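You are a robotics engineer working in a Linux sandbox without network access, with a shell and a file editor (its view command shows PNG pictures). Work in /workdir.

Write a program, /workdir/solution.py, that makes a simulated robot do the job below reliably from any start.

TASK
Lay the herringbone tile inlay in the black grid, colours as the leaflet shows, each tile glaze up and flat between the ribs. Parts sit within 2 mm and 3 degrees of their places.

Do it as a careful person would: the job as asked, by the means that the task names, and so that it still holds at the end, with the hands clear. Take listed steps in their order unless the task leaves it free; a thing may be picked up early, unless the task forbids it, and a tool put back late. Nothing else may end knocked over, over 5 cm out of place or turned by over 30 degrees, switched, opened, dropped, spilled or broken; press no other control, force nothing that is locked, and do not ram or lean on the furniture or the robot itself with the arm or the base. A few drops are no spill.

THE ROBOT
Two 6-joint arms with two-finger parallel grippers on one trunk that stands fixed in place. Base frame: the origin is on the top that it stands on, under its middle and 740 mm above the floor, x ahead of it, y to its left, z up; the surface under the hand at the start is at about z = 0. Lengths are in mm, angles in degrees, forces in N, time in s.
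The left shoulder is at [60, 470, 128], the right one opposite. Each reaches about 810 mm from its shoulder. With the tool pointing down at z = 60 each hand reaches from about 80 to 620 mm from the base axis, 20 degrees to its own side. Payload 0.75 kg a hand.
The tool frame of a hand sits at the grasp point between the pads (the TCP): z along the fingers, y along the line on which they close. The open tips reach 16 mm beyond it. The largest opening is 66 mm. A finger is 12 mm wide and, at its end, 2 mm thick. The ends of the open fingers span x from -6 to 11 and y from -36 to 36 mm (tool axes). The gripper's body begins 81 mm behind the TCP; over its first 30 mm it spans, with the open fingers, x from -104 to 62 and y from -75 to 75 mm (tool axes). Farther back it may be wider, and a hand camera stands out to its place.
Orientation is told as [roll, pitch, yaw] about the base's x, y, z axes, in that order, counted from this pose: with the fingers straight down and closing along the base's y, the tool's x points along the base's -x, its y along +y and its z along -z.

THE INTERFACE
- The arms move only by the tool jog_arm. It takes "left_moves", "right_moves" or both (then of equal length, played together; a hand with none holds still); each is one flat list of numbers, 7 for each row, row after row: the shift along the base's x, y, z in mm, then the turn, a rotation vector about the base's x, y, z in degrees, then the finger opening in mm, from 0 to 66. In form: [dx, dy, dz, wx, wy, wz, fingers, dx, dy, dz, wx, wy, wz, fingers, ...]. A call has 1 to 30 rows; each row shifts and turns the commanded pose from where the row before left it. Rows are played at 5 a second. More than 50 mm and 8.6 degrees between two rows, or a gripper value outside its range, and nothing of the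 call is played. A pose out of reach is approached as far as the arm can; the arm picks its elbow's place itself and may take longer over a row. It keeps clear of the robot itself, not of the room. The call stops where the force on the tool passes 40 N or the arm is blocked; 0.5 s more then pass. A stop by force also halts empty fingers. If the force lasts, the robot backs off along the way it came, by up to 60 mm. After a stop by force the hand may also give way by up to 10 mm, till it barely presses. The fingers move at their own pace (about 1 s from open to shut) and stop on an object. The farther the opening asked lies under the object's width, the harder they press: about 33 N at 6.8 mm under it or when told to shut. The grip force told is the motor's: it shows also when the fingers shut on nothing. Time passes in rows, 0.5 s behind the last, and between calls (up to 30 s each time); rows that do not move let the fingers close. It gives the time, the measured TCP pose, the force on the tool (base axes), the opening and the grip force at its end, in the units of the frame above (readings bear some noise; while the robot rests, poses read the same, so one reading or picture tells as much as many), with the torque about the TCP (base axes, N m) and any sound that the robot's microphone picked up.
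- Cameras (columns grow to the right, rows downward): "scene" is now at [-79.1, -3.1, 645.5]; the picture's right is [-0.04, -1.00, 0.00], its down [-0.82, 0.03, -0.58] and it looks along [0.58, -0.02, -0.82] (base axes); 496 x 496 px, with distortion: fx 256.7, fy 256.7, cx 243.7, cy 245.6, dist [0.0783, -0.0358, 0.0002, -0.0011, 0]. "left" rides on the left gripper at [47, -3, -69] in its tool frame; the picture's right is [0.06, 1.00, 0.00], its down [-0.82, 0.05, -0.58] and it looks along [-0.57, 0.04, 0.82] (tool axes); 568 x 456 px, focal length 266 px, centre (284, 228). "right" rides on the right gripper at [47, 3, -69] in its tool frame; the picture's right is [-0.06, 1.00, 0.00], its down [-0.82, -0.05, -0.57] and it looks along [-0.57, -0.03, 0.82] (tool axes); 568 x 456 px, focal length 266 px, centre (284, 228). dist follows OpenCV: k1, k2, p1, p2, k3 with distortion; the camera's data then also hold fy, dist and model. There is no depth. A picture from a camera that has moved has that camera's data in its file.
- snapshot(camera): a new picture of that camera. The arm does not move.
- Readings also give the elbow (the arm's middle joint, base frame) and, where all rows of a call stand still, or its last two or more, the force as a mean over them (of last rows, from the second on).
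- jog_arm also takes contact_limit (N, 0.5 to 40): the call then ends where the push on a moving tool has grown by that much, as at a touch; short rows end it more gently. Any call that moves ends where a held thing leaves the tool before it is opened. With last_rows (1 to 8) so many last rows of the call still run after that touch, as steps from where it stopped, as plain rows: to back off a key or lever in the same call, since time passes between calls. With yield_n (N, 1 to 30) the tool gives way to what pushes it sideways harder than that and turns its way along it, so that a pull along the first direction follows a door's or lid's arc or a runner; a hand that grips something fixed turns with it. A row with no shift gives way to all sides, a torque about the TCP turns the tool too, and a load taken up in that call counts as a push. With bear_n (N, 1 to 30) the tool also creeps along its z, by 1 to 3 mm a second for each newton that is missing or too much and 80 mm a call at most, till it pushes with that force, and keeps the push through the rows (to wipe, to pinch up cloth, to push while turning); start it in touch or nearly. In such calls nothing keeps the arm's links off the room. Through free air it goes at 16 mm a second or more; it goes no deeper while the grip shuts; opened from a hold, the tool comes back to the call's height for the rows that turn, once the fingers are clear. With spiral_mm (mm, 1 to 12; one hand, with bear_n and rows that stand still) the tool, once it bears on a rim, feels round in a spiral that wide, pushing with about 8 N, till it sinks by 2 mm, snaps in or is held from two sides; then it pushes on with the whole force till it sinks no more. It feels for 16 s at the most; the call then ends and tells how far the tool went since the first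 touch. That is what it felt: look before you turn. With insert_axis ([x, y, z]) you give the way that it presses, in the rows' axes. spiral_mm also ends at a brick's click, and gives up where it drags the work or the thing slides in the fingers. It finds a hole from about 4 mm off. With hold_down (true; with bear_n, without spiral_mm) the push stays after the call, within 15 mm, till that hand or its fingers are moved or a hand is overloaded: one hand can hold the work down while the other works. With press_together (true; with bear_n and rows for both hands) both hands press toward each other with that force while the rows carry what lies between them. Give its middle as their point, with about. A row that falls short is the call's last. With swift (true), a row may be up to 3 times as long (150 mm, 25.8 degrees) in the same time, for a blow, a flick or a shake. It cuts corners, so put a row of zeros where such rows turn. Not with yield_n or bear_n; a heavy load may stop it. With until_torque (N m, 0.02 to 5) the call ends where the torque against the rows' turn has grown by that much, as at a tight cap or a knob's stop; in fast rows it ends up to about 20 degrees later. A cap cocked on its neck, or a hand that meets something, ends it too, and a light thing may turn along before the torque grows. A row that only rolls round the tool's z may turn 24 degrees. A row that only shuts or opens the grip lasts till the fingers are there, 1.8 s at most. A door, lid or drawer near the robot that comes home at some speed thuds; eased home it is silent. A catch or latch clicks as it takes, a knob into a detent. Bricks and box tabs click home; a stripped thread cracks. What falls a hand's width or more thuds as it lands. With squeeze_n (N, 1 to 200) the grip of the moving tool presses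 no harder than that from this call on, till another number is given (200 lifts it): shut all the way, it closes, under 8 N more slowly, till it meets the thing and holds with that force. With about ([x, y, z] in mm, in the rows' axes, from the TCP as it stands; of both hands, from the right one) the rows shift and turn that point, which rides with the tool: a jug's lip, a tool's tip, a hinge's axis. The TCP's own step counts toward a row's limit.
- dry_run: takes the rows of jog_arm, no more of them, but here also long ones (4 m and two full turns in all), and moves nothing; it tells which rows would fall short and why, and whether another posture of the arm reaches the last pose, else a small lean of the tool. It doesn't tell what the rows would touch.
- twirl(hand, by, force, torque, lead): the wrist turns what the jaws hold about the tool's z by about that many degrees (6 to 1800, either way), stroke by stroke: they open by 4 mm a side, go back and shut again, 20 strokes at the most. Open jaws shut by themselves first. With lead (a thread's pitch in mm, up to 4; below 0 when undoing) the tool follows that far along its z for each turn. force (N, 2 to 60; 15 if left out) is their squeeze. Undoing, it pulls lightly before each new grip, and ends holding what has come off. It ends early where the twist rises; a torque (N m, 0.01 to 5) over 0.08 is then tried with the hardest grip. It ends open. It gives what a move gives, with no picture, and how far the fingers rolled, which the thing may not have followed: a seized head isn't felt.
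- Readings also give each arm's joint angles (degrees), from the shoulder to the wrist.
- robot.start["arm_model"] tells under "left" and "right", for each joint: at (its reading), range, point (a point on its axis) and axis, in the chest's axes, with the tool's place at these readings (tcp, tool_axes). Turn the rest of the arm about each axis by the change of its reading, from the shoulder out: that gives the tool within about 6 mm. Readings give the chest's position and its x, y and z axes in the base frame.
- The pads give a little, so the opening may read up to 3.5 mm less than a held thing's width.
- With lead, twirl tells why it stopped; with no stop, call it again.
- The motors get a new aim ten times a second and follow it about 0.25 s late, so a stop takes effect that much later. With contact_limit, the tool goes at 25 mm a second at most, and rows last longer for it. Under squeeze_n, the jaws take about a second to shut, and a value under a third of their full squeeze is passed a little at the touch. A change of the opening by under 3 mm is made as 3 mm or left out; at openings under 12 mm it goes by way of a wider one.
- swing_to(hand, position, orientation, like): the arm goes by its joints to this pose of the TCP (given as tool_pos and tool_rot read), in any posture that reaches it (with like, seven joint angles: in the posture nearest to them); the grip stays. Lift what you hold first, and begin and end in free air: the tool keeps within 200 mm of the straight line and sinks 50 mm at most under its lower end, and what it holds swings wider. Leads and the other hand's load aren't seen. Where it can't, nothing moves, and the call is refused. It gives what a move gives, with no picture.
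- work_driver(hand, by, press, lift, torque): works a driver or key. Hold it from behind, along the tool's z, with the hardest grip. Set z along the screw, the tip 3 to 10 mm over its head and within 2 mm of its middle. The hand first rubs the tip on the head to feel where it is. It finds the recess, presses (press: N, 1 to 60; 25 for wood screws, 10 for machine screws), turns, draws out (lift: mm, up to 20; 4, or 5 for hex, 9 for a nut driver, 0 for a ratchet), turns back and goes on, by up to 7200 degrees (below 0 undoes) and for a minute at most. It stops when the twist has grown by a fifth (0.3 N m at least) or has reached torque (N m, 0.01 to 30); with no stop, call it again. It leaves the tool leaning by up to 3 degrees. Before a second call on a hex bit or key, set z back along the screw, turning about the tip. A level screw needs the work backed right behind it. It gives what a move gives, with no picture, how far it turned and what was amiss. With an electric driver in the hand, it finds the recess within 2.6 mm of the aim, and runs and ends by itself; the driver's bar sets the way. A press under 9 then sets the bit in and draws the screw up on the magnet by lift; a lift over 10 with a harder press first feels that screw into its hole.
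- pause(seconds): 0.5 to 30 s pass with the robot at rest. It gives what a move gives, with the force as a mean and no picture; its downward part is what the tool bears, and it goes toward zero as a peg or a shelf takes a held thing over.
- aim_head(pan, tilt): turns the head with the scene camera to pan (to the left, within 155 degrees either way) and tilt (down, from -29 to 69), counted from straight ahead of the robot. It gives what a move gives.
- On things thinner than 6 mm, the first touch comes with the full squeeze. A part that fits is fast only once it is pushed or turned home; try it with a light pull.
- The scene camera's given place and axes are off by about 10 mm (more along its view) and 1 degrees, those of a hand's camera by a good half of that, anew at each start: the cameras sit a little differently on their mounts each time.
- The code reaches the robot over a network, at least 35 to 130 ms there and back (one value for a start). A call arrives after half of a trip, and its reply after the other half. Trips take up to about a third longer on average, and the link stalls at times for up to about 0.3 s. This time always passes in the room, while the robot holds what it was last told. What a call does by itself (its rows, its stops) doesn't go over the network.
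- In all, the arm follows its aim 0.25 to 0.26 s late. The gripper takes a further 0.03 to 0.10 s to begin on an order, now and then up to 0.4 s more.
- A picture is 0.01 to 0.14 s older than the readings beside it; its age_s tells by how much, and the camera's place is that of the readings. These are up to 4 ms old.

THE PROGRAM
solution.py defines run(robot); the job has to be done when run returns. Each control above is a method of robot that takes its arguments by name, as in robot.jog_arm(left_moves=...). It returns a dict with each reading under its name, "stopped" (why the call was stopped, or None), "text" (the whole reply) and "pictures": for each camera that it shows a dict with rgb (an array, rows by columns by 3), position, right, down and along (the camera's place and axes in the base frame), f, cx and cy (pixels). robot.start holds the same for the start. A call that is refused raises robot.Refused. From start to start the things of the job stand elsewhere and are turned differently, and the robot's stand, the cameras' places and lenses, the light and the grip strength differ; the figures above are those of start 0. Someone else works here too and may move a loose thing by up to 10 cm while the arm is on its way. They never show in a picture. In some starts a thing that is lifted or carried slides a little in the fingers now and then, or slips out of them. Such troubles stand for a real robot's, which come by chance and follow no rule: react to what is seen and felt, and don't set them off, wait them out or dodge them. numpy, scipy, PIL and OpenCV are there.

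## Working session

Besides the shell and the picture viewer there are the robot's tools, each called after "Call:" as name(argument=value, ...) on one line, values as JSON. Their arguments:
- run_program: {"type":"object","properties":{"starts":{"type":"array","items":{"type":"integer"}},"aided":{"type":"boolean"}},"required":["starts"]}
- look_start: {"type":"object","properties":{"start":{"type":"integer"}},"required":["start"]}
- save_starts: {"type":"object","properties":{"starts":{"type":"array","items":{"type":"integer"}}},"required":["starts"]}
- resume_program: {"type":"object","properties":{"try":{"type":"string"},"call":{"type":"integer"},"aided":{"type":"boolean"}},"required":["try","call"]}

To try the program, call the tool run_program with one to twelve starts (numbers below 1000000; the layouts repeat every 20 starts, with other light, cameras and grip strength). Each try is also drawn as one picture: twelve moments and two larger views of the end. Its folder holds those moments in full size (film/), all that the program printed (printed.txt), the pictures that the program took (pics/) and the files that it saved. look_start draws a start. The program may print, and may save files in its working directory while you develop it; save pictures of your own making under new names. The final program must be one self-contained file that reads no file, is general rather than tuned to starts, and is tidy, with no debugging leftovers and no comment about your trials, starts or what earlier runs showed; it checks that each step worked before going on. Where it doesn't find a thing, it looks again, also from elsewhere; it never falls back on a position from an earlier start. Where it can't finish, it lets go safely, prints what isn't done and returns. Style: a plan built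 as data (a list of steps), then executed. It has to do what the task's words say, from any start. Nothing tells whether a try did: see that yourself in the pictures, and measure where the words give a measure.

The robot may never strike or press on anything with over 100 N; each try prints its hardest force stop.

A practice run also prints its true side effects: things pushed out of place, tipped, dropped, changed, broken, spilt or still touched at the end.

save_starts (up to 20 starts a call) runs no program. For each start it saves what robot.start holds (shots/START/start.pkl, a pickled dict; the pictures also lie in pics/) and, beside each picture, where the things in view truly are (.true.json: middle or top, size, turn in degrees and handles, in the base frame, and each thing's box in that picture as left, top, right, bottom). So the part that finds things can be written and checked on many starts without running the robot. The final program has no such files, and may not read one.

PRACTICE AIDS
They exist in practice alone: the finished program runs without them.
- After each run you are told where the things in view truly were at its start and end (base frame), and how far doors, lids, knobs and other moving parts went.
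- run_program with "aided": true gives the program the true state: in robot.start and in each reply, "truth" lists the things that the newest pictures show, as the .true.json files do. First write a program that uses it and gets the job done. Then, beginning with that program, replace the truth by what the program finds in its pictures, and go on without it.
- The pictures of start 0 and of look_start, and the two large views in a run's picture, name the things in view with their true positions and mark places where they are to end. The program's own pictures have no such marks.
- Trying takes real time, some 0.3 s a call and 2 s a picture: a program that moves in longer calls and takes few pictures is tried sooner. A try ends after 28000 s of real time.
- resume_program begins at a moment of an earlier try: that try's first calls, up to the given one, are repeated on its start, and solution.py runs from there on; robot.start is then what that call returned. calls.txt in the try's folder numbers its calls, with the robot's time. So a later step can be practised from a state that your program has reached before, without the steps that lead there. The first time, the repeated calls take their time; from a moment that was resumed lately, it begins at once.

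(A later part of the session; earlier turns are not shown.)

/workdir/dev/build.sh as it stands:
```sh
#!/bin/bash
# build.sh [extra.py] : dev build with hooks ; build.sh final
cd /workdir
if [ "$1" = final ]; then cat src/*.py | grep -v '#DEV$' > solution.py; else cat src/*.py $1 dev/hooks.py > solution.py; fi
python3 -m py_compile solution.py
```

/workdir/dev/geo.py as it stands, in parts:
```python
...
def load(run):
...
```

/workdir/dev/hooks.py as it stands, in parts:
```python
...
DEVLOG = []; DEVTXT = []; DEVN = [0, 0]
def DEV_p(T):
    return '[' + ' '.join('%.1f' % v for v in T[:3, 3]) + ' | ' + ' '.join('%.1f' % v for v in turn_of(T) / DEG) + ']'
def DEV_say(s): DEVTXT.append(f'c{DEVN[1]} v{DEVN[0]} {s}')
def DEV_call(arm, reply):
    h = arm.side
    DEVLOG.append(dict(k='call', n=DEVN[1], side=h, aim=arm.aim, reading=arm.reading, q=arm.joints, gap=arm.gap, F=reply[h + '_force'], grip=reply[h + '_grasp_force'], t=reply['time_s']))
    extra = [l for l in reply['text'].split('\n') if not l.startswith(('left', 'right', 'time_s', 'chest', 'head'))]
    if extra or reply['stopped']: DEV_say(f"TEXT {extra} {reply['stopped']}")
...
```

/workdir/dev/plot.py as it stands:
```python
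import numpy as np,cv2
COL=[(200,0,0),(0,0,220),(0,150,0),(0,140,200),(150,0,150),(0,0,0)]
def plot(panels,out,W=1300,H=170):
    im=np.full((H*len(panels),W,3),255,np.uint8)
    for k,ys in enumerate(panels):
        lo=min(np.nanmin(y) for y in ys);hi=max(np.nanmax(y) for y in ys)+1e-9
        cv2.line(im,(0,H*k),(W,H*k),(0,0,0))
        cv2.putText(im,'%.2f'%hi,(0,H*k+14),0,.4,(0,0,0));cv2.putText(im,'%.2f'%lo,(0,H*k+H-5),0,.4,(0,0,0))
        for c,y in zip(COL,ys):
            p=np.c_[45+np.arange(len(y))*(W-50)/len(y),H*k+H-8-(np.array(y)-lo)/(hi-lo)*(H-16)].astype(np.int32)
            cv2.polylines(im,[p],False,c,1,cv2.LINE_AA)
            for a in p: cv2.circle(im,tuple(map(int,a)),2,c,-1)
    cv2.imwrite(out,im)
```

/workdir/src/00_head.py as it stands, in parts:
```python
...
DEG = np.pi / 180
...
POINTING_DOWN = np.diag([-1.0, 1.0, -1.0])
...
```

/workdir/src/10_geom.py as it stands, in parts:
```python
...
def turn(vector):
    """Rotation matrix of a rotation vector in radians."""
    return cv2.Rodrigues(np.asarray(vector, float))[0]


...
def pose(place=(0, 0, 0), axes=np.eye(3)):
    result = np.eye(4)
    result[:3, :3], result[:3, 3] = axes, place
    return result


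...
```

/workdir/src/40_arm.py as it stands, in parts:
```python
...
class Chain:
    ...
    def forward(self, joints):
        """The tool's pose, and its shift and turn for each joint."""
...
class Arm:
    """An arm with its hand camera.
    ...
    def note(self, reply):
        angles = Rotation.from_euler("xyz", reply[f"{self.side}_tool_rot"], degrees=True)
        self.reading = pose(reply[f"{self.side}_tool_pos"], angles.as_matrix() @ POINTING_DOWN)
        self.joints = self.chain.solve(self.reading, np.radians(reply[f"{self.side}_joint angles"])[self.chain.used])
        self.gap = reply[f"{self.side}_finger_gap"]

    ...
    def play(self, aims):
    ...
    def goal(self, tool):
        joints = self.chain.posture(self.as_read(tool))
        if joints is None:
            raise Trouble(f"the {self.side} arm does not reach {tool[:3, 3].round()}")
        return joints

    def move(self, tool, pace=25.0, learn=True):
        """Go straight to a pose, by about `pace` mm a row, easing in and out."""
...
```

View /workdir/dev/a.png

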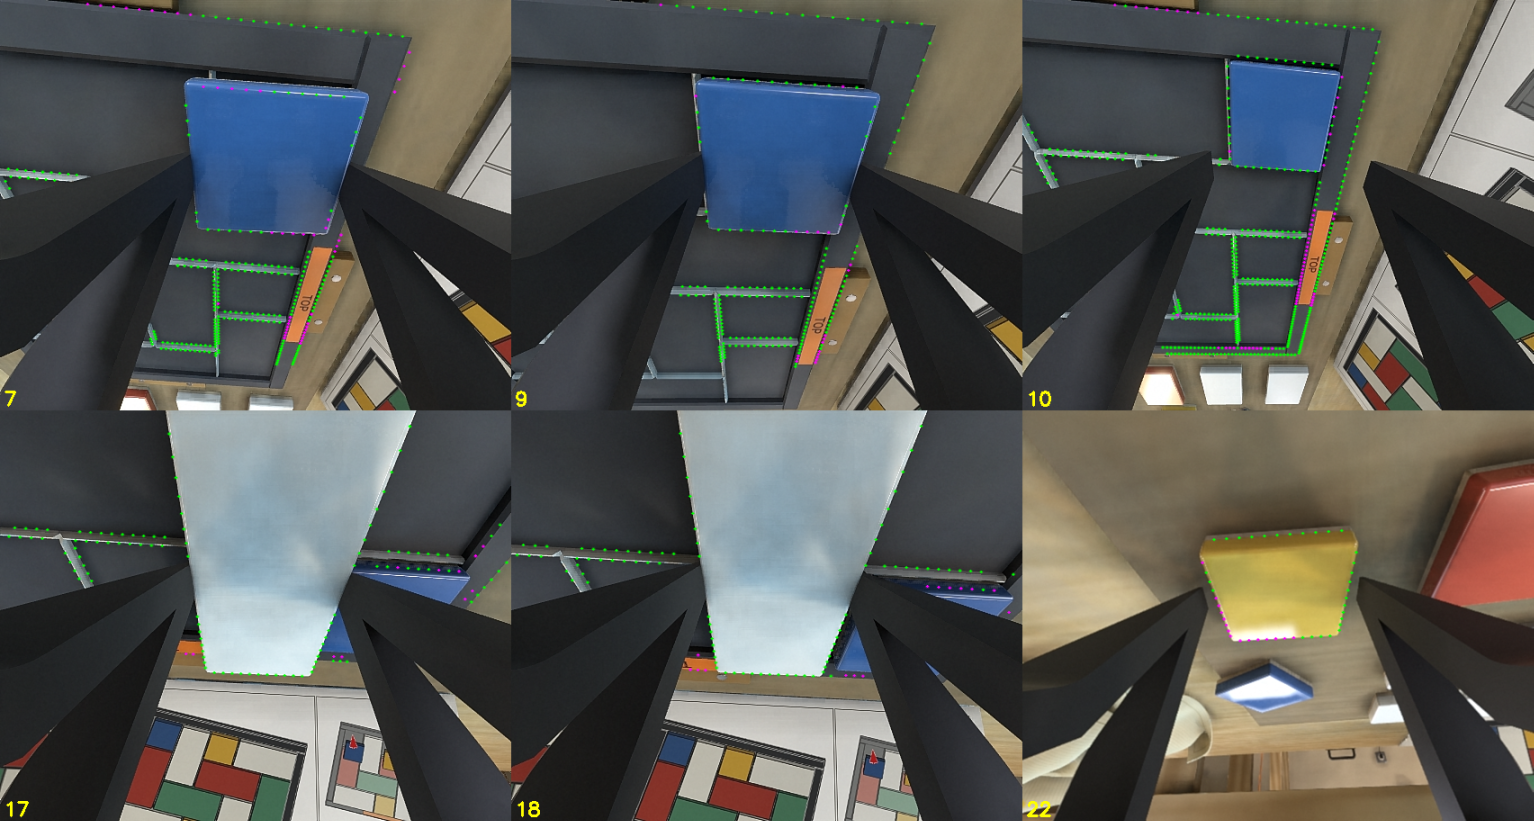

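```bash
cd /workdir && cat > dev/trial2.py <<'E'

def run(robot):
    rng=np.random.default_rng(1)
    arms={h:Arm(robot,h) for h in ('left','right')}
    DEV_say(robot.dry_run(left_moves=[0,0,10,0,0,0,66])['text'][:600])
    for (h,a),s in zip(arms.items(),(1,-1)):
        r=robot.swing_to(hand=h,position=[250,s*450,220],orientation=[0,0,0]); a.note(r); DEV_call(a,r); DEV_say(str(r['time_s'])+DEV_p(a.reading@pose(axes=POINTING_DOWN)))
        a.aim=pose([250,s*450,220],POINTING_DOWN); a.play([a.aim]*3); DEV_say(DEV_p(a.reading@pose(axes=POINTING_DOWN)))
    for (h,a),s in zip(arms.items(),(1,-1)):
        a.leads*=0
        for rad in (280,400,480,540,570,350,450,520,560,575):
            az=-s*rng.uniform(45,60)*DEG
            T=pose((60+rad*np.cos(az),s*470+rad*np.sin(az),80),turn((0,0,az+rng.uniform(-1,1)))@POINTING_DOWN)
            a.move(T,learn=False); q=a.goal(T); way=rng.choice([-1,1],6)
            for k in range(4):
                way=-way if k%2 else rng.choice([-1,1],6)
                size=np.radians([1,2.5,2.5,1.5,2,1.5])
                for part,rows in ((1,5),(.1,1)):
                    path=[q+way*size*part*t for t in ([.5,.7,.85,.95,1] if rows>1 else [1])]; q=path[-1]
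                    a.play([a.chain.forward(x)[0] for x in path]); DEVLOG[-1].update(qa=q,w=way,part=part,rad=rad)
        a.move(pose([250,s*450,220],POINTING_DOWN),learn=False)
E
dev/build.sh dev/trial2.py; cat > dev/an4.py <<'E'
import sys,pickle,numpy as np; sys.path.insert(0,'dev')
from plot import plot
L=[e for r in sys.argv[1:] for e in pickle.load(open('runs/'+r+'/log.pkl','rb')) if 'qa' in e]
E=np.degrees([e['qa']-e['q'] for e in L]);W=np.array([e['w'] for e in L])
import cv2
im=np.full((170*7,1400,3),255,np.uint8)
for j in range(7):
    y=E[:,j] if j<6 else np.array([e['rad'] for e in L]);lo,hi=y.min(),y.max()
    cv2.line(im,(0,170*j),(1400,170*j),(0,0,0));cv2.putText(im,'%.2f'%hi,(0,170*j+14),0,.4,(0,0,0));cv2.putText(im,'%.2f'%lo,(0,170*j+165),0,.4,(0,0,0))
    for i,v in enumerate(y): cv2.circle(im,(int(45+i*1350/len(y)),int(170*j+162-(v-lo)/(hi-lo)*154)),2,(0,0,220) if W[i,j%6]>0 else (220,0,0),-1 if L[i]['part']==1 else 1)
cv2.imwrite('dev/a.png',im)
E
```

```text
(no output)
```

Call:
run_program(starts=[0,8], aided=true)

```text
start 0: the program ran to its end; ended at 294 s after 189 calls; force stops 0; side effects: none; picture: runs/009_start0/film.png
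truly, at the start (base frame, mm): square inlay tile middle [435.0, 322.0, 18.0], turned -90.0 degrees; long inlay tile middle [416.0, 210.0, 18.0], turned -90.0 degrees; square inlay tile middle [344.0, -376.0, 18.0], turned -5.0 degrees; long inlay tile middle [497.0, -270.0, 18.0], turned -90.0 degrees; long inlay tile middle [254.0, -270.0, 18.0], turned -90.0 degrees; long inlay tile middle [335.0, 210.0, 18.0], turned -90.0 degrees; long inlay tile middle [335.0, -270.0, 18.0], turned -90.0 degrees; long inlay tile middle [254.0, 210.0, 18.0], turned -90.0 degrees; long inlay tile middle [497.0, 210.0, 18.0], turned -90.0 degrees; long inlay tile middle [416.0, -270.0, 18.0], turned -90.0 degrees; square inlay tile middle [335.0, 322.0, 18.0], turned -90.0 degrees; square inlay tile middle [435.0, -401.0, 18.0], turned 119.0 degrees; setting grid middle [385.0, -30.0, 17.0], turned -90.0 degrees; tile work board middle [375.0, -30.0, 10.0], turned -90.0 degrees; inlay leaflet middle [655.0, -30.0, 133.0], turned -90.0 degrees; drop cloth middle [478.0, -590.0, 25.0], its own corners [[558.0, -687.0, 7.0], [511.0, -593.0, 1.0], [560.0, -512.0, 40.0], [396.0, -586.0, 3.0]], 16% lying open
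truly, at the end (base frame, mm): square inlay tile middle [435.0, 322.0, 18.0], turned -90.0 degrees; long inlay tile middle [438.0, 231.0, 18.0], turned -91.0 degrees; square inlay tile middle [344.0, -376.0, 18.0], turned -5.0 degrees; long inlay tile middle [497.0, -270.0, 18.0], turned -90.0 degrees; long inlay tile middle [254.0, -270.0, 18.0], turned -90.0 degrees; long inlay tile middle [335.0, 210.0, 18.0], turned -90.0 degrees; long inlay tile middle [335.0, -270.0, 18.0], turned -90.0 degrees; long inlay tile middle [254.0, 210.0, 18.0], turned -90.0 degrees; long inlay tile middle [497.0, 210.0, 18.0], turned -90.0 degrees; long inlay tile middle [416.0, -270.0, 18.0], turned -90.0 degrees; square inlay tile middle [335.0, 322.0, 18.0], turned -90.0 degrees; square inlay tile middle [435.0, -401.0, 18.0], turned 119.0 degrees; drop cloth middle [478.0, -590.0, 25.0], its own corners [[558.0, -687.0, 7.0], [511.0, -593.0, 1.0], [560.0, -512.0, 40.0], [396.0, -586.0, 3.0]], 16% lying open

start 8: the program ran to its end; ended at 293 s after 189 calls; force stops 0; side effects: none; picture: runs/009_start8/film.png
truly, at the start (base frame, mm): square inlay tile middle [385.0, 372.0, 18.0], turned -90.0 degrees; long inlay tile middle [366.0, 260.0, 18.0], turned -90.0 degrees; square inlay tile middle [276.0, -346.0, 18.0], turned 162.0 degrees; long inlay tile middle [447.0, -220.0, 18.0], turned -90.0 degrees; long inlay tile middle [193.0, -233.0, 18.0], turned 118.0 degrees; long inlay tile middle [285.0, 260.0, 18.0], turned -90.0 degrees; long inlay tile middle [285.0, -220.0, 18.0], turned -90.0 degrees; long inlay tile middle [204.0, 260.0, 18.0], turned -90.0 degrees; long inlay tile middle [446.0, 246.0, 18.0], turned -115.0 degrees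; long inlay tile middle [366.0, -220.0, 18.0], turned -90.0 degrees; square inlay tile middle [285.0, 372.0, 18.0], turned -90.0 degrees; square inlay tile middle [385.0, -332.0, 18.0], turned -90.0 degrees; setting grid middle [335.0, 20.0, 17.0], turned -90.0 degrees; tile work board middle [325.0, 20.0, 10.0], turned -90.0 degrees; inlay leaflet middle [605.0, 20.0, 133.0], turned -90.0 degrees; drop cloth middle [429.0, -539.0, 25.0], its own corners [[508.0, -636.0, 7.0], [461.0, -542.0, 1.0], [510.0, -462.0, 40.0], [346.0, -536.0, 3.0]], 16% lying open
truly, at the end (base frame, mm): square inlay tile middle [385.0, 372.0, 18.0], turned -90.0 degrees; long inlay tile middle [366.0, 260.0, 18.0], turned -90.0 degrees; square inlay tile middle [276.0, -346.0, 18.0], turned 162.0 degrees; long inlay tile middle [447.0, -220.0, 18.0], turned -90.0 degrees; long inlay tile middle [193.0, -233.0, 18.0], turned 118.0 degrees; long inlay tile middle [285.0, 260.0, 18.0], turned -90.0 degrees; long inlay tile middle [285.0, -220.0, 18.0], turned -90.0 degrees; long inlay tile middle [204.0, 260.0, 18.0], turned -90.0 degrees; long inlay tile middle [446.0, 246.0, 18.0], turned -115.0 degrees; long inlay tile middle [366.0, -220.0, 18.0], turned -90.0 degrees; square inlay tile middle [285.0, 372.0, 18.0], turned -90.0 degrees; square inlay tile middle [385.0, -332.0, 18.0], turned -90.0 degrees; drop cloth middle [429.0, -539.0, 25.0], its own corners [[508.0, -636.0, 7.0], [461.0, -542.0, 1.0], [510.0, -462.0, 40.0], [346.0, -536.0, 3.0]], 16% lying open
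```

```bash
cd /workdir && cut -c1-300 runs/009_start0/log.txt | head -20; python3 dev/an4.py 009_start0 009_start8
```

```text
c1 v0 every row is in reach
c2 v0 2.6[250.9 448.8 218.6 | 0.2 0.8 -0.2]
c3 v0 [250.3 449.2 217.9 | 0.2 0.8 -0.2]
c4 v0 5.3[250.9 -449.5 218.4 | -0.0 0.8 0.1]
c5 v0 [250.0 -449.8 217.6 | -0.0 0.8 0.2]
c189 v0 real time 203
```

View /workdir/dev/a.png

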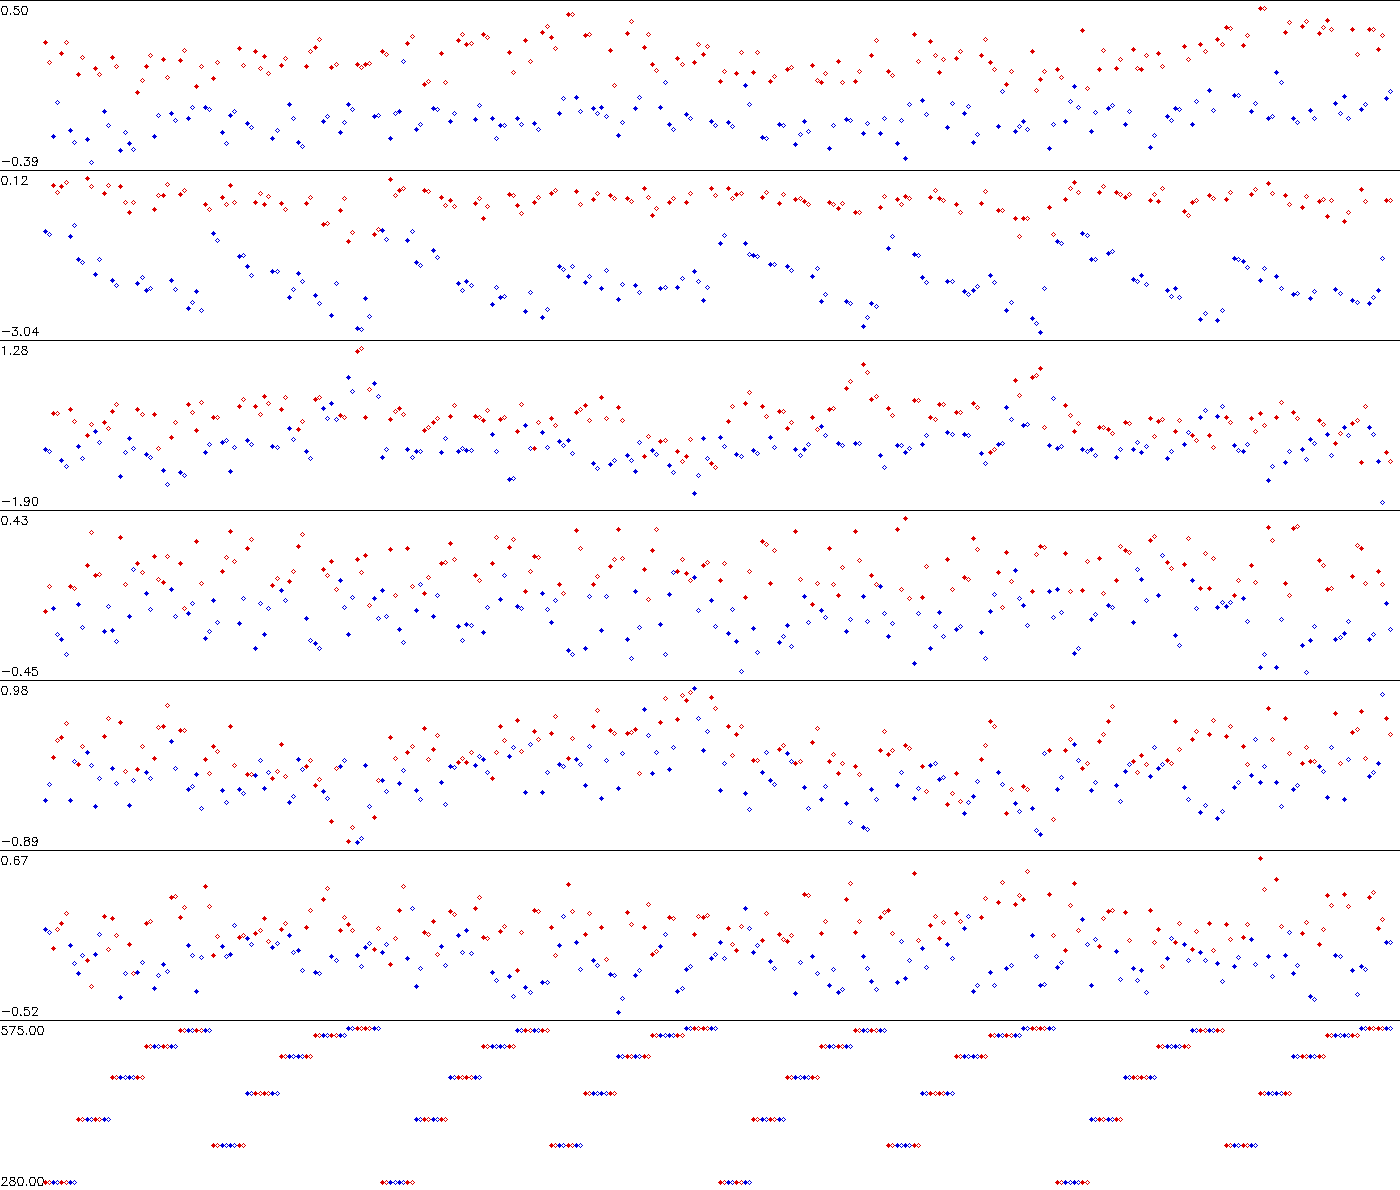

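```bash
cd /workdir && ls -la . src dev runs && cat dev/build.sh
```

```text
.:
total 72
drwxr-xr-x  9 agent agent  4096 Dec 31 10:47 .
drwxr-xr-x 22 root  root   4096 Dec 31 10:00 ..
drwxr-xr-x  2 agent agent  4096 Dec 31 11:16 __pycache__
drwxr-xr-x  2 agent agent  4096 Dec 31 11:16 dev
drwxr-xr-x  2 agent agent  4096 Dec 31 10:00 pics
drwxr-xr-x 15 agent agent  4096 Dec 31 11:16 runs
drwxr-xr-x 22 agent agent  4096 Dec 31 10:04 shots
-rw-r--r--  1 agent agent 30135 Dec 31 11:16 solution.py
drwxr-xr-x  2 agent agent  4096 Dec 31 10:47 src
drwxr-xr-x  3 agent agent  4096 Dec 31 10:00 start0

dev:
total 110536
drwxr-xr-x 2 agent agent     4096 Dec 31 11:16 .
drwxr-xr-x 9 agent agent     4096 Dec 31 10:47 ..
-rw-r--r-- 1 agent agent    65261 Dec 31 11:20 a.png
-rw-r--r-- 1 agent agent      642 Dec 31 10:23 an1.py
-rw-r--r-- 1 agent agent      511 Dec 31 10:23 an2.py
-rw-r--r-- 1 agent agent     1168 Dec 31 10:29 an3.py
-rw-r--r-- 1 agent agent      749 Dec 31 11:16 an4.py
-rw-r--r-- 1 agent agent  2061965 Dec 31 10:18 b.png
-rwxr-xr-x 1 agent agent      244 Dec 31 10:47 build.sh
-rw-r--r-- 1 agent agent     1397 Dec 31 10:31 core.py
-rw-r--r-- 1 agent agent      855 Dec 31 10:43 err.py
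-rw-r--r-- 1 agent agent     2665 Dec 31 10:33 fing.py
-rw-r--r-- 1 agent agent     1084 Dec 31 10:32 fing2.py
-rw-r--r-- 1 agent agent     5160 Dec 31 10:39 geo.py
-rw-r--r-- 1 agent agent     2099 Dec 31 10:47 hooks.py
-rw-r--r-- 1 agent agent 99465338 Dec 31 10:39 ims.pkl
-rw-r--r-- 1 agent agent     1252 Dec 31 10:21 kin.py
-rw-r--r-- 1 agent agent     1585 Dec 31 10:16 lib0.py
-rw-r--r-- 1 agent agent      722 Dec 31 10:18 mont.py
-rw-r--r-- 1 agent agent     1219 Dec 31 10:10 ov.py
-rw-r--r-- 1 agent agent  3403854 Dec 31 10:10 ov0.png
-rw-r--r-- 1 agent agent  3264132 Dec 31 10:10 ov12.png
-rw-r--r-- 1 agent agent  1106672 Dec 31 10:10 ov18.png
-rw-r--r-- 1 agent agent  3406127 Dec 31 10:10 ov6.png
-rw-r--r-- 1 agent agent      732 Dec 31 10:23 plot.py
-rw-r--r-- 1 agent agent   305176 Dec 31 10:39 poses.pkl
-rw-r--r-- 1 agent agent      890 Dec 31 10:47 show.py
-rw-r--r-- 1 agent agent      459 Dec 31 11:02 steps.py
-rw-r--r-- 1 agent agent     3901 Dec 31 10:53 trial1.py
-rw-r--r-- 1 agent agent     1340 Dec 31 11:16 trial2.py

runs:
total 60
drwxr-xr-x 15 agent agent 4096 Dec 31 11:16 .
drwxr-xr-x  9 agent agent 4096 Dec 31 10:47 ..
drwxr-xr-x  4 agent agent 4096 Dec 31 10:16 002_start0
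drwxr-xr-x  4 agent agent 4096 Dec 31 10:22 003_start0
drwxr-xr-x  4 agent agent 4096 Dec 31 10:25 004_start0
drwxr-xr-x  4 agent agent 4096 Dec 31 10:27 005_start0
drwxr-xr-x  4 agent agent 4096 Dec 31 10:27 005_start1
drwxr-xr-x  4 agent agent 4096 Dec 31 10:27 005_start2
drwxr-xr-x  4 agent agent 4096 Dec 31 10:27 005_start8
drwxr-xr-x  4 agent agent 4096 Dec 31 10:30 006_start0
drwxr-xr-x  4 agent agent 4096 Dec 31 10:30 006_start7
drwxr-xr-x  4 agent agent 4096 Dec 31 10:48 007_start0
drwxr-xr-x  4 agent agent 4096 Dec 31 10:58 008_start0
drwxr-xr-x  4 agent agent 4096 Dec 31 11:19 009_start0
drwxr-xr-x  4 agent agent 4096 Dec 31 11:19 009_start8

src:
total 48
drwxr-xr-x 2 agent agent  4096 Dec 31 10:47 .
drwxr-xr-x 9 agent agent  4096 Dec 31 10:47 ..
-rw-r--r-- 1 agent agent  2091 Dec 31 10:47 00_head.py
-rw-r--r-- 1 agent agent  1365 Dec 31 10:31 10_geom.py
-rw-r--r-- 1 agent agent  8641 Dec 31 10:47 20_edges.py
-rw-r--r-- 1 agent agent  4217 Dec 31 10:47 30_models.py
-rw-r--r-- 1 agent agent 10382 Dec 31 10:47 40_arm.py
#!/bin/bash
# build.sh [extra.py] : dev build with hooks ; build.sh final
cd /workdir
if [ "$1" = final ]; then cat src/*.py | grep -v '#DEV$' > solution.py; else cat src/*.py $1 dev/hooks.py > solution.py; fi
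python3 -m py_compile solution.py
```

```bash
cd /workdir && cat src/00_head.py src/10_geom.py src/20_edges.py
```

```text
"""Lay a herringbone tile inlay into its setting grid, in the colours that the leaflet shows.

Poses are 4 x 4 matrices. Unless named otherwise they are in the grid's frame, whose origin is on
the table under the grid's middle, with x toward the grid's TOP label and z up. A tile's own origin
is the middle of its glazed face, with x along its length. Lengths are in mm, angles in radians.
"""

from dataclasses import dataclass
from itertools import product
from typing import NamedTuple

import cv2
import numpy as np
from numpy.linalg import norm
from scipy import ndimage
from scipy.spatial.transform import Rotation

DEG = np.pi / 180
UP = np.array([0.0, 0.0, 1.0])
POINTING_DOWN = np.diag([-1.0, 1.0, -1.0])

# The kit. Each letter is a pocket of the grid; the alphabet gives the leaflet's laying order.
CELLS = ("ABCFF",
         "DBEEI",
         "DGGHI",
         "JJKHL")
PITCH, JOINT = 52.0, 3.0
WIDTH, LENGTH, THICKNESS, GLAZE = 49.0, 101.0, 11.0, 7.6
BOARD_Z, FLOOR_Z, RIM_Z, RIM = 12.0, 17.0, 22.0, 13.8
FIELD = np.array([len(CELLS), len(CELLS[0])]) * PITCH / 2
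RIB_SECTION = [(side * y, z) for side in (1, -1) for y, z in ((1.1, FLOOR_Z), (1.1, 19.5), (0.4, 21.2))]
HUES = {"red": (3, 0.5), "yellow": (50, 0.4), "green": (160, 0.4), "blue": (215, 0.5)}

# A finger in the tool's frame, with y counted outward from its pad.
FINGER_TIP = np.array([3.5, 0.0, 16.0])
FINGER_EDGES = (((7.6, 0, 16), (-0.7, 0, 16), (0, 1, 0)),
                ((-2.3, 0.13, 14.4), (-16.24, 4.03, -24), (0, 1, 0)),
                ((8.3, 2.28, 15), (14.17, 14.92, -14), (-1, 0, 0)))
FINGER_OUTLINE = ((8.6, 0, 16), (-1.7, 0, 16), (-30.7, 8, -64), (-20, 60, -64), (20, 60, -50),
                  (18, 23.2, -33), (8.3, 2.28, 15))

# Handling.
OPEN, SHUT, LOOSE = 60.0, 38.0, 52.0    # finger openings: round a tile, on it, just off it
GRIP_DEPTH = 5.0                        # of the finger tips under a tile's face
RELEASE_HEIGHT = 3.0                    # over the pocket's floor; the fingers fit no deeper in a joint
LOOK_HEIGHT = 40.0                      # over a grip, for looking and carrying


# ---------------------------------------------------------------- geometry

def turn(vector):
    """Rotation matrix of a rotation vector in radians."""
    return cv2.Rodrigues(np.asarray(vector, float))[0]


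def turn_of(matrix):
    """Rotation vector, in radians, of a rotation matrix or a pose."""
    return Rotation.from_matrix(matrix[:3, :3]).as_rotvec()


def pose(place=(0, 0, 0), axes=np.eye(3)):
    result = np.eye(4)
    result[:3, :3], result[:3, 3] = axes, place
    return result


def flat_pose(x, y, z, yaw):
    return pose((x, y, z), turn((0, 0, yaw)))


def inverse(frame):
    return pose(-frame[:3, :3].T @ frame[:3, 3], frame[:3, :3].T)


def apply(frame, points):
    return np.asarray(points) @ frame[:3, :3].T + frame[:3, 3]


def raised(frame, height):
    return pose((0, 0, height)) @ frame


def yaw_of(frame):
    return np.arctan2(frame[1, 0], frame[0, 0])


def tilt_of(frame):
    return np.arccos(np.clip(frame[2, 2], -1, 1))


def wrap(angle, period=2 * np.pi):
    return (angle + period / 2) % period - period / 2


def spread(shift, angle, pivot=(0, 0, 0)):
    """Small motions (columns: shift, turn) that span the uncertainty of a pose."""
    sizes = np.r_[np.broadcast_to(shift, 3), np.broadcast_to(angle, 3) * DEG]
    motions = np.eye(6)
    motions[:3, 3:] = np.cross(pivot, np.eye(3)).T
    return motions * sizes


# ---------------------------------------------------------------- fitting edge models to pictures

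class Edges(NamedTuple):
    """Points on straight edges; the named material lies to the side that `inward` points to."""
    point: np.ndarray
    along: np.ndarray
    inward: np.ndarray
    material: np.ndarray

    def only(self, keep):
        return Edges(*(part[keep] for part in self))


def joined(parts):
    return Edges(*map(np.concatenate, zip(*parts)))


def line_edges(start, end, inward, material, step=4.0):
    way = np.subtract(end, start)
    count = max(2, round(norm(way) / step))
    points = start + np.outer((np.arange(count) + 0.5) / count, way)
    return Edges(points, np.tile(way / norm(way), (count, 1)),
                 np.tile(inward, (count, 1)).astype(float), np.full(count, material, "U8"))


def bar_edges(start, end, section, eye, material):
    """The two outlines of a level bar with a convex (sideways, height) section, seen from eye."""
    along = np.subtract(end, start) / norm(np.subtract(end, start))
    corners = np.asarray(section) @ [np.cross(UP, along), UP]
    rays = start + corners - eye
    ahead = rays.mean(0)
    across = np.cross(along, ahead) / norm(np.cross(along, ahead))
    bearing = np.arctan2(rays @ across, rays @ np.cross(across, along))
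    return [line_edges(start + corners[i], end + corners[i], sign * across, material)
            for i, sign in ((bearing.argmin(), 1), (bearing.argmax(), -1))]


def moved_edges(frame, edges):
    axes = frame[:3, :3].T
    return Edges(apply(frame, edges.point), edges.along @ axes, edges.inward @ axes, edges.material)


def hidden(points, eye, frame, half):
    """Which points a box with this pose and these half sizes hides from eye."""
    origin = apply(inverse(frame), eye)
    rays = apply(inverse(frame), points) - origin + 1e-9
    one, other = (-half - origin) / rays, (half - origin) / rays
    enter, leave = np.minimum(one, other).max(1), np.maximum(one, other).min(1)
    return (enter < leave) & (enter < 1) & (leave > 0)


def likeness(rgb, material):
    """A measure that steps up by about one where a picture passes on to this material."""
    log = np.log(rgb + 8.0)
    red, green, blue = log[..., 0], log[..., 1], log[..., 2]
    if material in HUES:
        hue, depth = HUES[material]
        chroma = (red - (green + blue) / 2 + 0.866j * (green - blue)) * np.exp(-1j * hue * DEG)
        return np.maximum(chroma.real - 0.8 * abs(chroma.imag), -0.2) / depth
    if material == "white":
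        return log.min(-1) / 0.4
    if material == "rim":
        return (blue - 1.5 * red) / 0.3
    return log.mean(-1) / {"rib": 0.45, "wall": 0.4, "finger": -0.5}[material]


class Fit(NamedTuple):
    pose: np.ndarray    # of the model in the camera's frame
    share: float        # of the visible edge points that were found
    weakest: float      # the same share, of the points that fix the worst supported motion
    count: int          # edge points found

    @property
    def good(self):
        return self.count >= 15 and self.share > 0.6 and self.weakest > 0.25


class View:
    """A picture without distortion, to which edge models are fitted."""

    def __init__(self, rgb, focal, centre):
        self.rgb = cv2.GaussianBlur(rgb.astype(np.float32), (0, 0), 0.7)
        self.focal, self.centre = focal, np.array(centre, float)
        self.free = np.zeros(rgb.shape[:2], np.uint8)
        self.free[4:-4, 4:-4] = 1

    def project(self, points):
        return points[..., :2] / np.maximum(points[..., 2:], 1.0) * self.focal + self.centre

    def rays(self, pixels):
        flat = (np.asarray(pixels, float) - self.centre) / self.focal
        return np.concatenate([flat, np.ones_like(flat[..., :1])], -1)

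    def colours(self, pixels):
        return cv2.remap(self.rgb, pixels.astype(np.float32), None, cv2.INTER_LINEAR,
                         borderMode=cv2.BORDER_REPLICATE)

    def shows(self, points):
        column, row = np.clip(self.project(points), 0, np.array(self.free.shape[::-1]) - 1).astype(int).T
        return (points[:, 2] > 20) & (self.free[row, column] > 0)

    def search(self, frame, edges, reach):
        """Edge strength and place across each model point, and how the point follows a motion."""
        seen = moved_edges(frame, edges)
        pixels = self.project(seen.point)
        along = self.project(seen.point + 0.1 * seen.along) - pixels
        along /= norm(along, axis=1, keepdims=True) + 1e-12
        across = along[:, ::-1] * [1, -1]
        across *= np.sign(np.sum(across * (self.project(seen.point + 0.1 * seen.inward) - pixels), 1))[:, None]
        steps = np.arange(-reach - 1.5, reach + 2)
        line = pixels[:, None] + steps[:, None] * across[:, None]
        rgb = np.mean([self.colours(line + k * along[:, None]) for k in (-3, -1.5, 0, 1.5, 3)], 0)
        like = np.zeros(rgb.shape[:2])
        for material in np.unique(edges.material):
            like[edges.material == material] = likeness(rgb[edges.material == material], material)
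        slope = norm(np.diff(rgb, axis=1), axis=2) + 1e-6
        before, here, after = slope[:, :-2], slope[:, 1:-1], slope[:, 2:]
        strength = np.tanh(np.maximum(like[:, 3:] - like[:, :-3] - 0.1, 0))
        strength *= (here >= before) * (here > after) * here / ndimage.maximum_filter1d(here, 5)
        place = np.arange(-reach, reach + 1) + np.clip((after - before) / (4 * here - 2 * before - 2 * after + 1e-6), -1, 1)
        gain = np.c_[across * self.focal, -np.sum(across * (pixels - self.centre), 1)] / seen.point[:, 2:]
        gain = gain @ frame[:3, :3]
        return strength, place, np.c_[gain, np.cross(edges.point, gain)]

    def fit(self, model, guess, motions, reach):
        """Pose of model(eye) -> Edges, looked for within `reach` pixels and about `motions` of guess."""
        def frame_at(amounts):
            motion = motions @ amounts
            return guess @ pose(motion[:3], turn(motion[3:]))

        amounts, unit = np.zeros(motions.shape[1]), np.eye(motions.shape[1])
        for width in (reach, max(reach // 2, 8), 4, 3):
            frame = frame_at(amounts)
            edges = model(inverse(frame)[:3, 3])
            edges = edges.only(self.shows(apply(frame, edges.point)))
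            if len(edges.point) < 8:
                return Fit(guess, 0.0, 0.0, 0)
            strength, place, gain = self.search(frame, edges, width)
            gain = gain @ motions
            if width > 4:
                amounts = amounts + anneal(strength, gain, amounts)
                continue
            step, rows = np.zeros_like(amounts), np.arange(len(gain))
            for scale in (2.0, 1.5, 1.0, 0.8, 0.8):
                miss = place - (gain @ step)[:, None]
                weights = strength / (1 + (miss / scale) ** 2) ** 2
                best = weights.argmax(1)
                weighted = gain.T * weights[rows, best]
                step = np.linalg.solve(weighted @ gain + unit, weighted @ place[rows, best] - amounts)
            amounts = amounts + step
            found = (abs(miss[rows, best]) < 1.5) & (strength[rows, best] > 0.2)
            self.last = (frame, edges, place[rows, best], found, strength[rows, best], miss[rows, best])  #DEV
        DEV_fit(self)  #DEV
        support = np.linalg.solve(gain.T @ gain + 30 * unit, gain[found].T @ gain[found] + 30 * unit)
        return Fit(frame_at(amounts), found.mean(), np.linalg.eigvals(support).real.min(), found.sum())


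def anneal(strength, gain, amounts):
    """The motion that lays most model points on edges, by a random search from coarse to fine."""
    random = np.random.default_rng(0)
    count, reach = len(gain), strength.shape[1] // 2
    rows = np.arange(count) * (2 * reach + 3)
    best = np.zeros((1, len(amounts)))
    widths = np.geomspace(reach / 4, 1.2, 7)
    for stride, width in zip(np.r_[reach, widths[1:]], widths):
        bell = -0.5 * (np.arange(-reach, reach + 1) / width) ** 2
        table = np.exp(ndimage.grey_dilation(np.log(strength + 1e-4), structure=bell[None], mode="nearest"))
        table = np.pad(table, ((0, 0), (1, 1))).ravel()
        shape = np.linalg.inv(3 * gain.T @ gain / (count * stride ** 2) + np.eye(len(amounts)))
        tries = best[random.integers(len(best), size=1200)]
        tries = np.r_[best, tries + random.standard_normal(tries.shape) @ np.linalg.cholesky(shape).T]
        columns = np.clip(tries @ gain.T + reach + 1.5, 0, 2 * reach + 2).astype(int)
        score = table[rows + columns].mean(1) - 0.004 * np.sum((amounts + tries) ** 2, 1)
        best = tries[np.argsort(-score)[:40]]
    return best[0]
```

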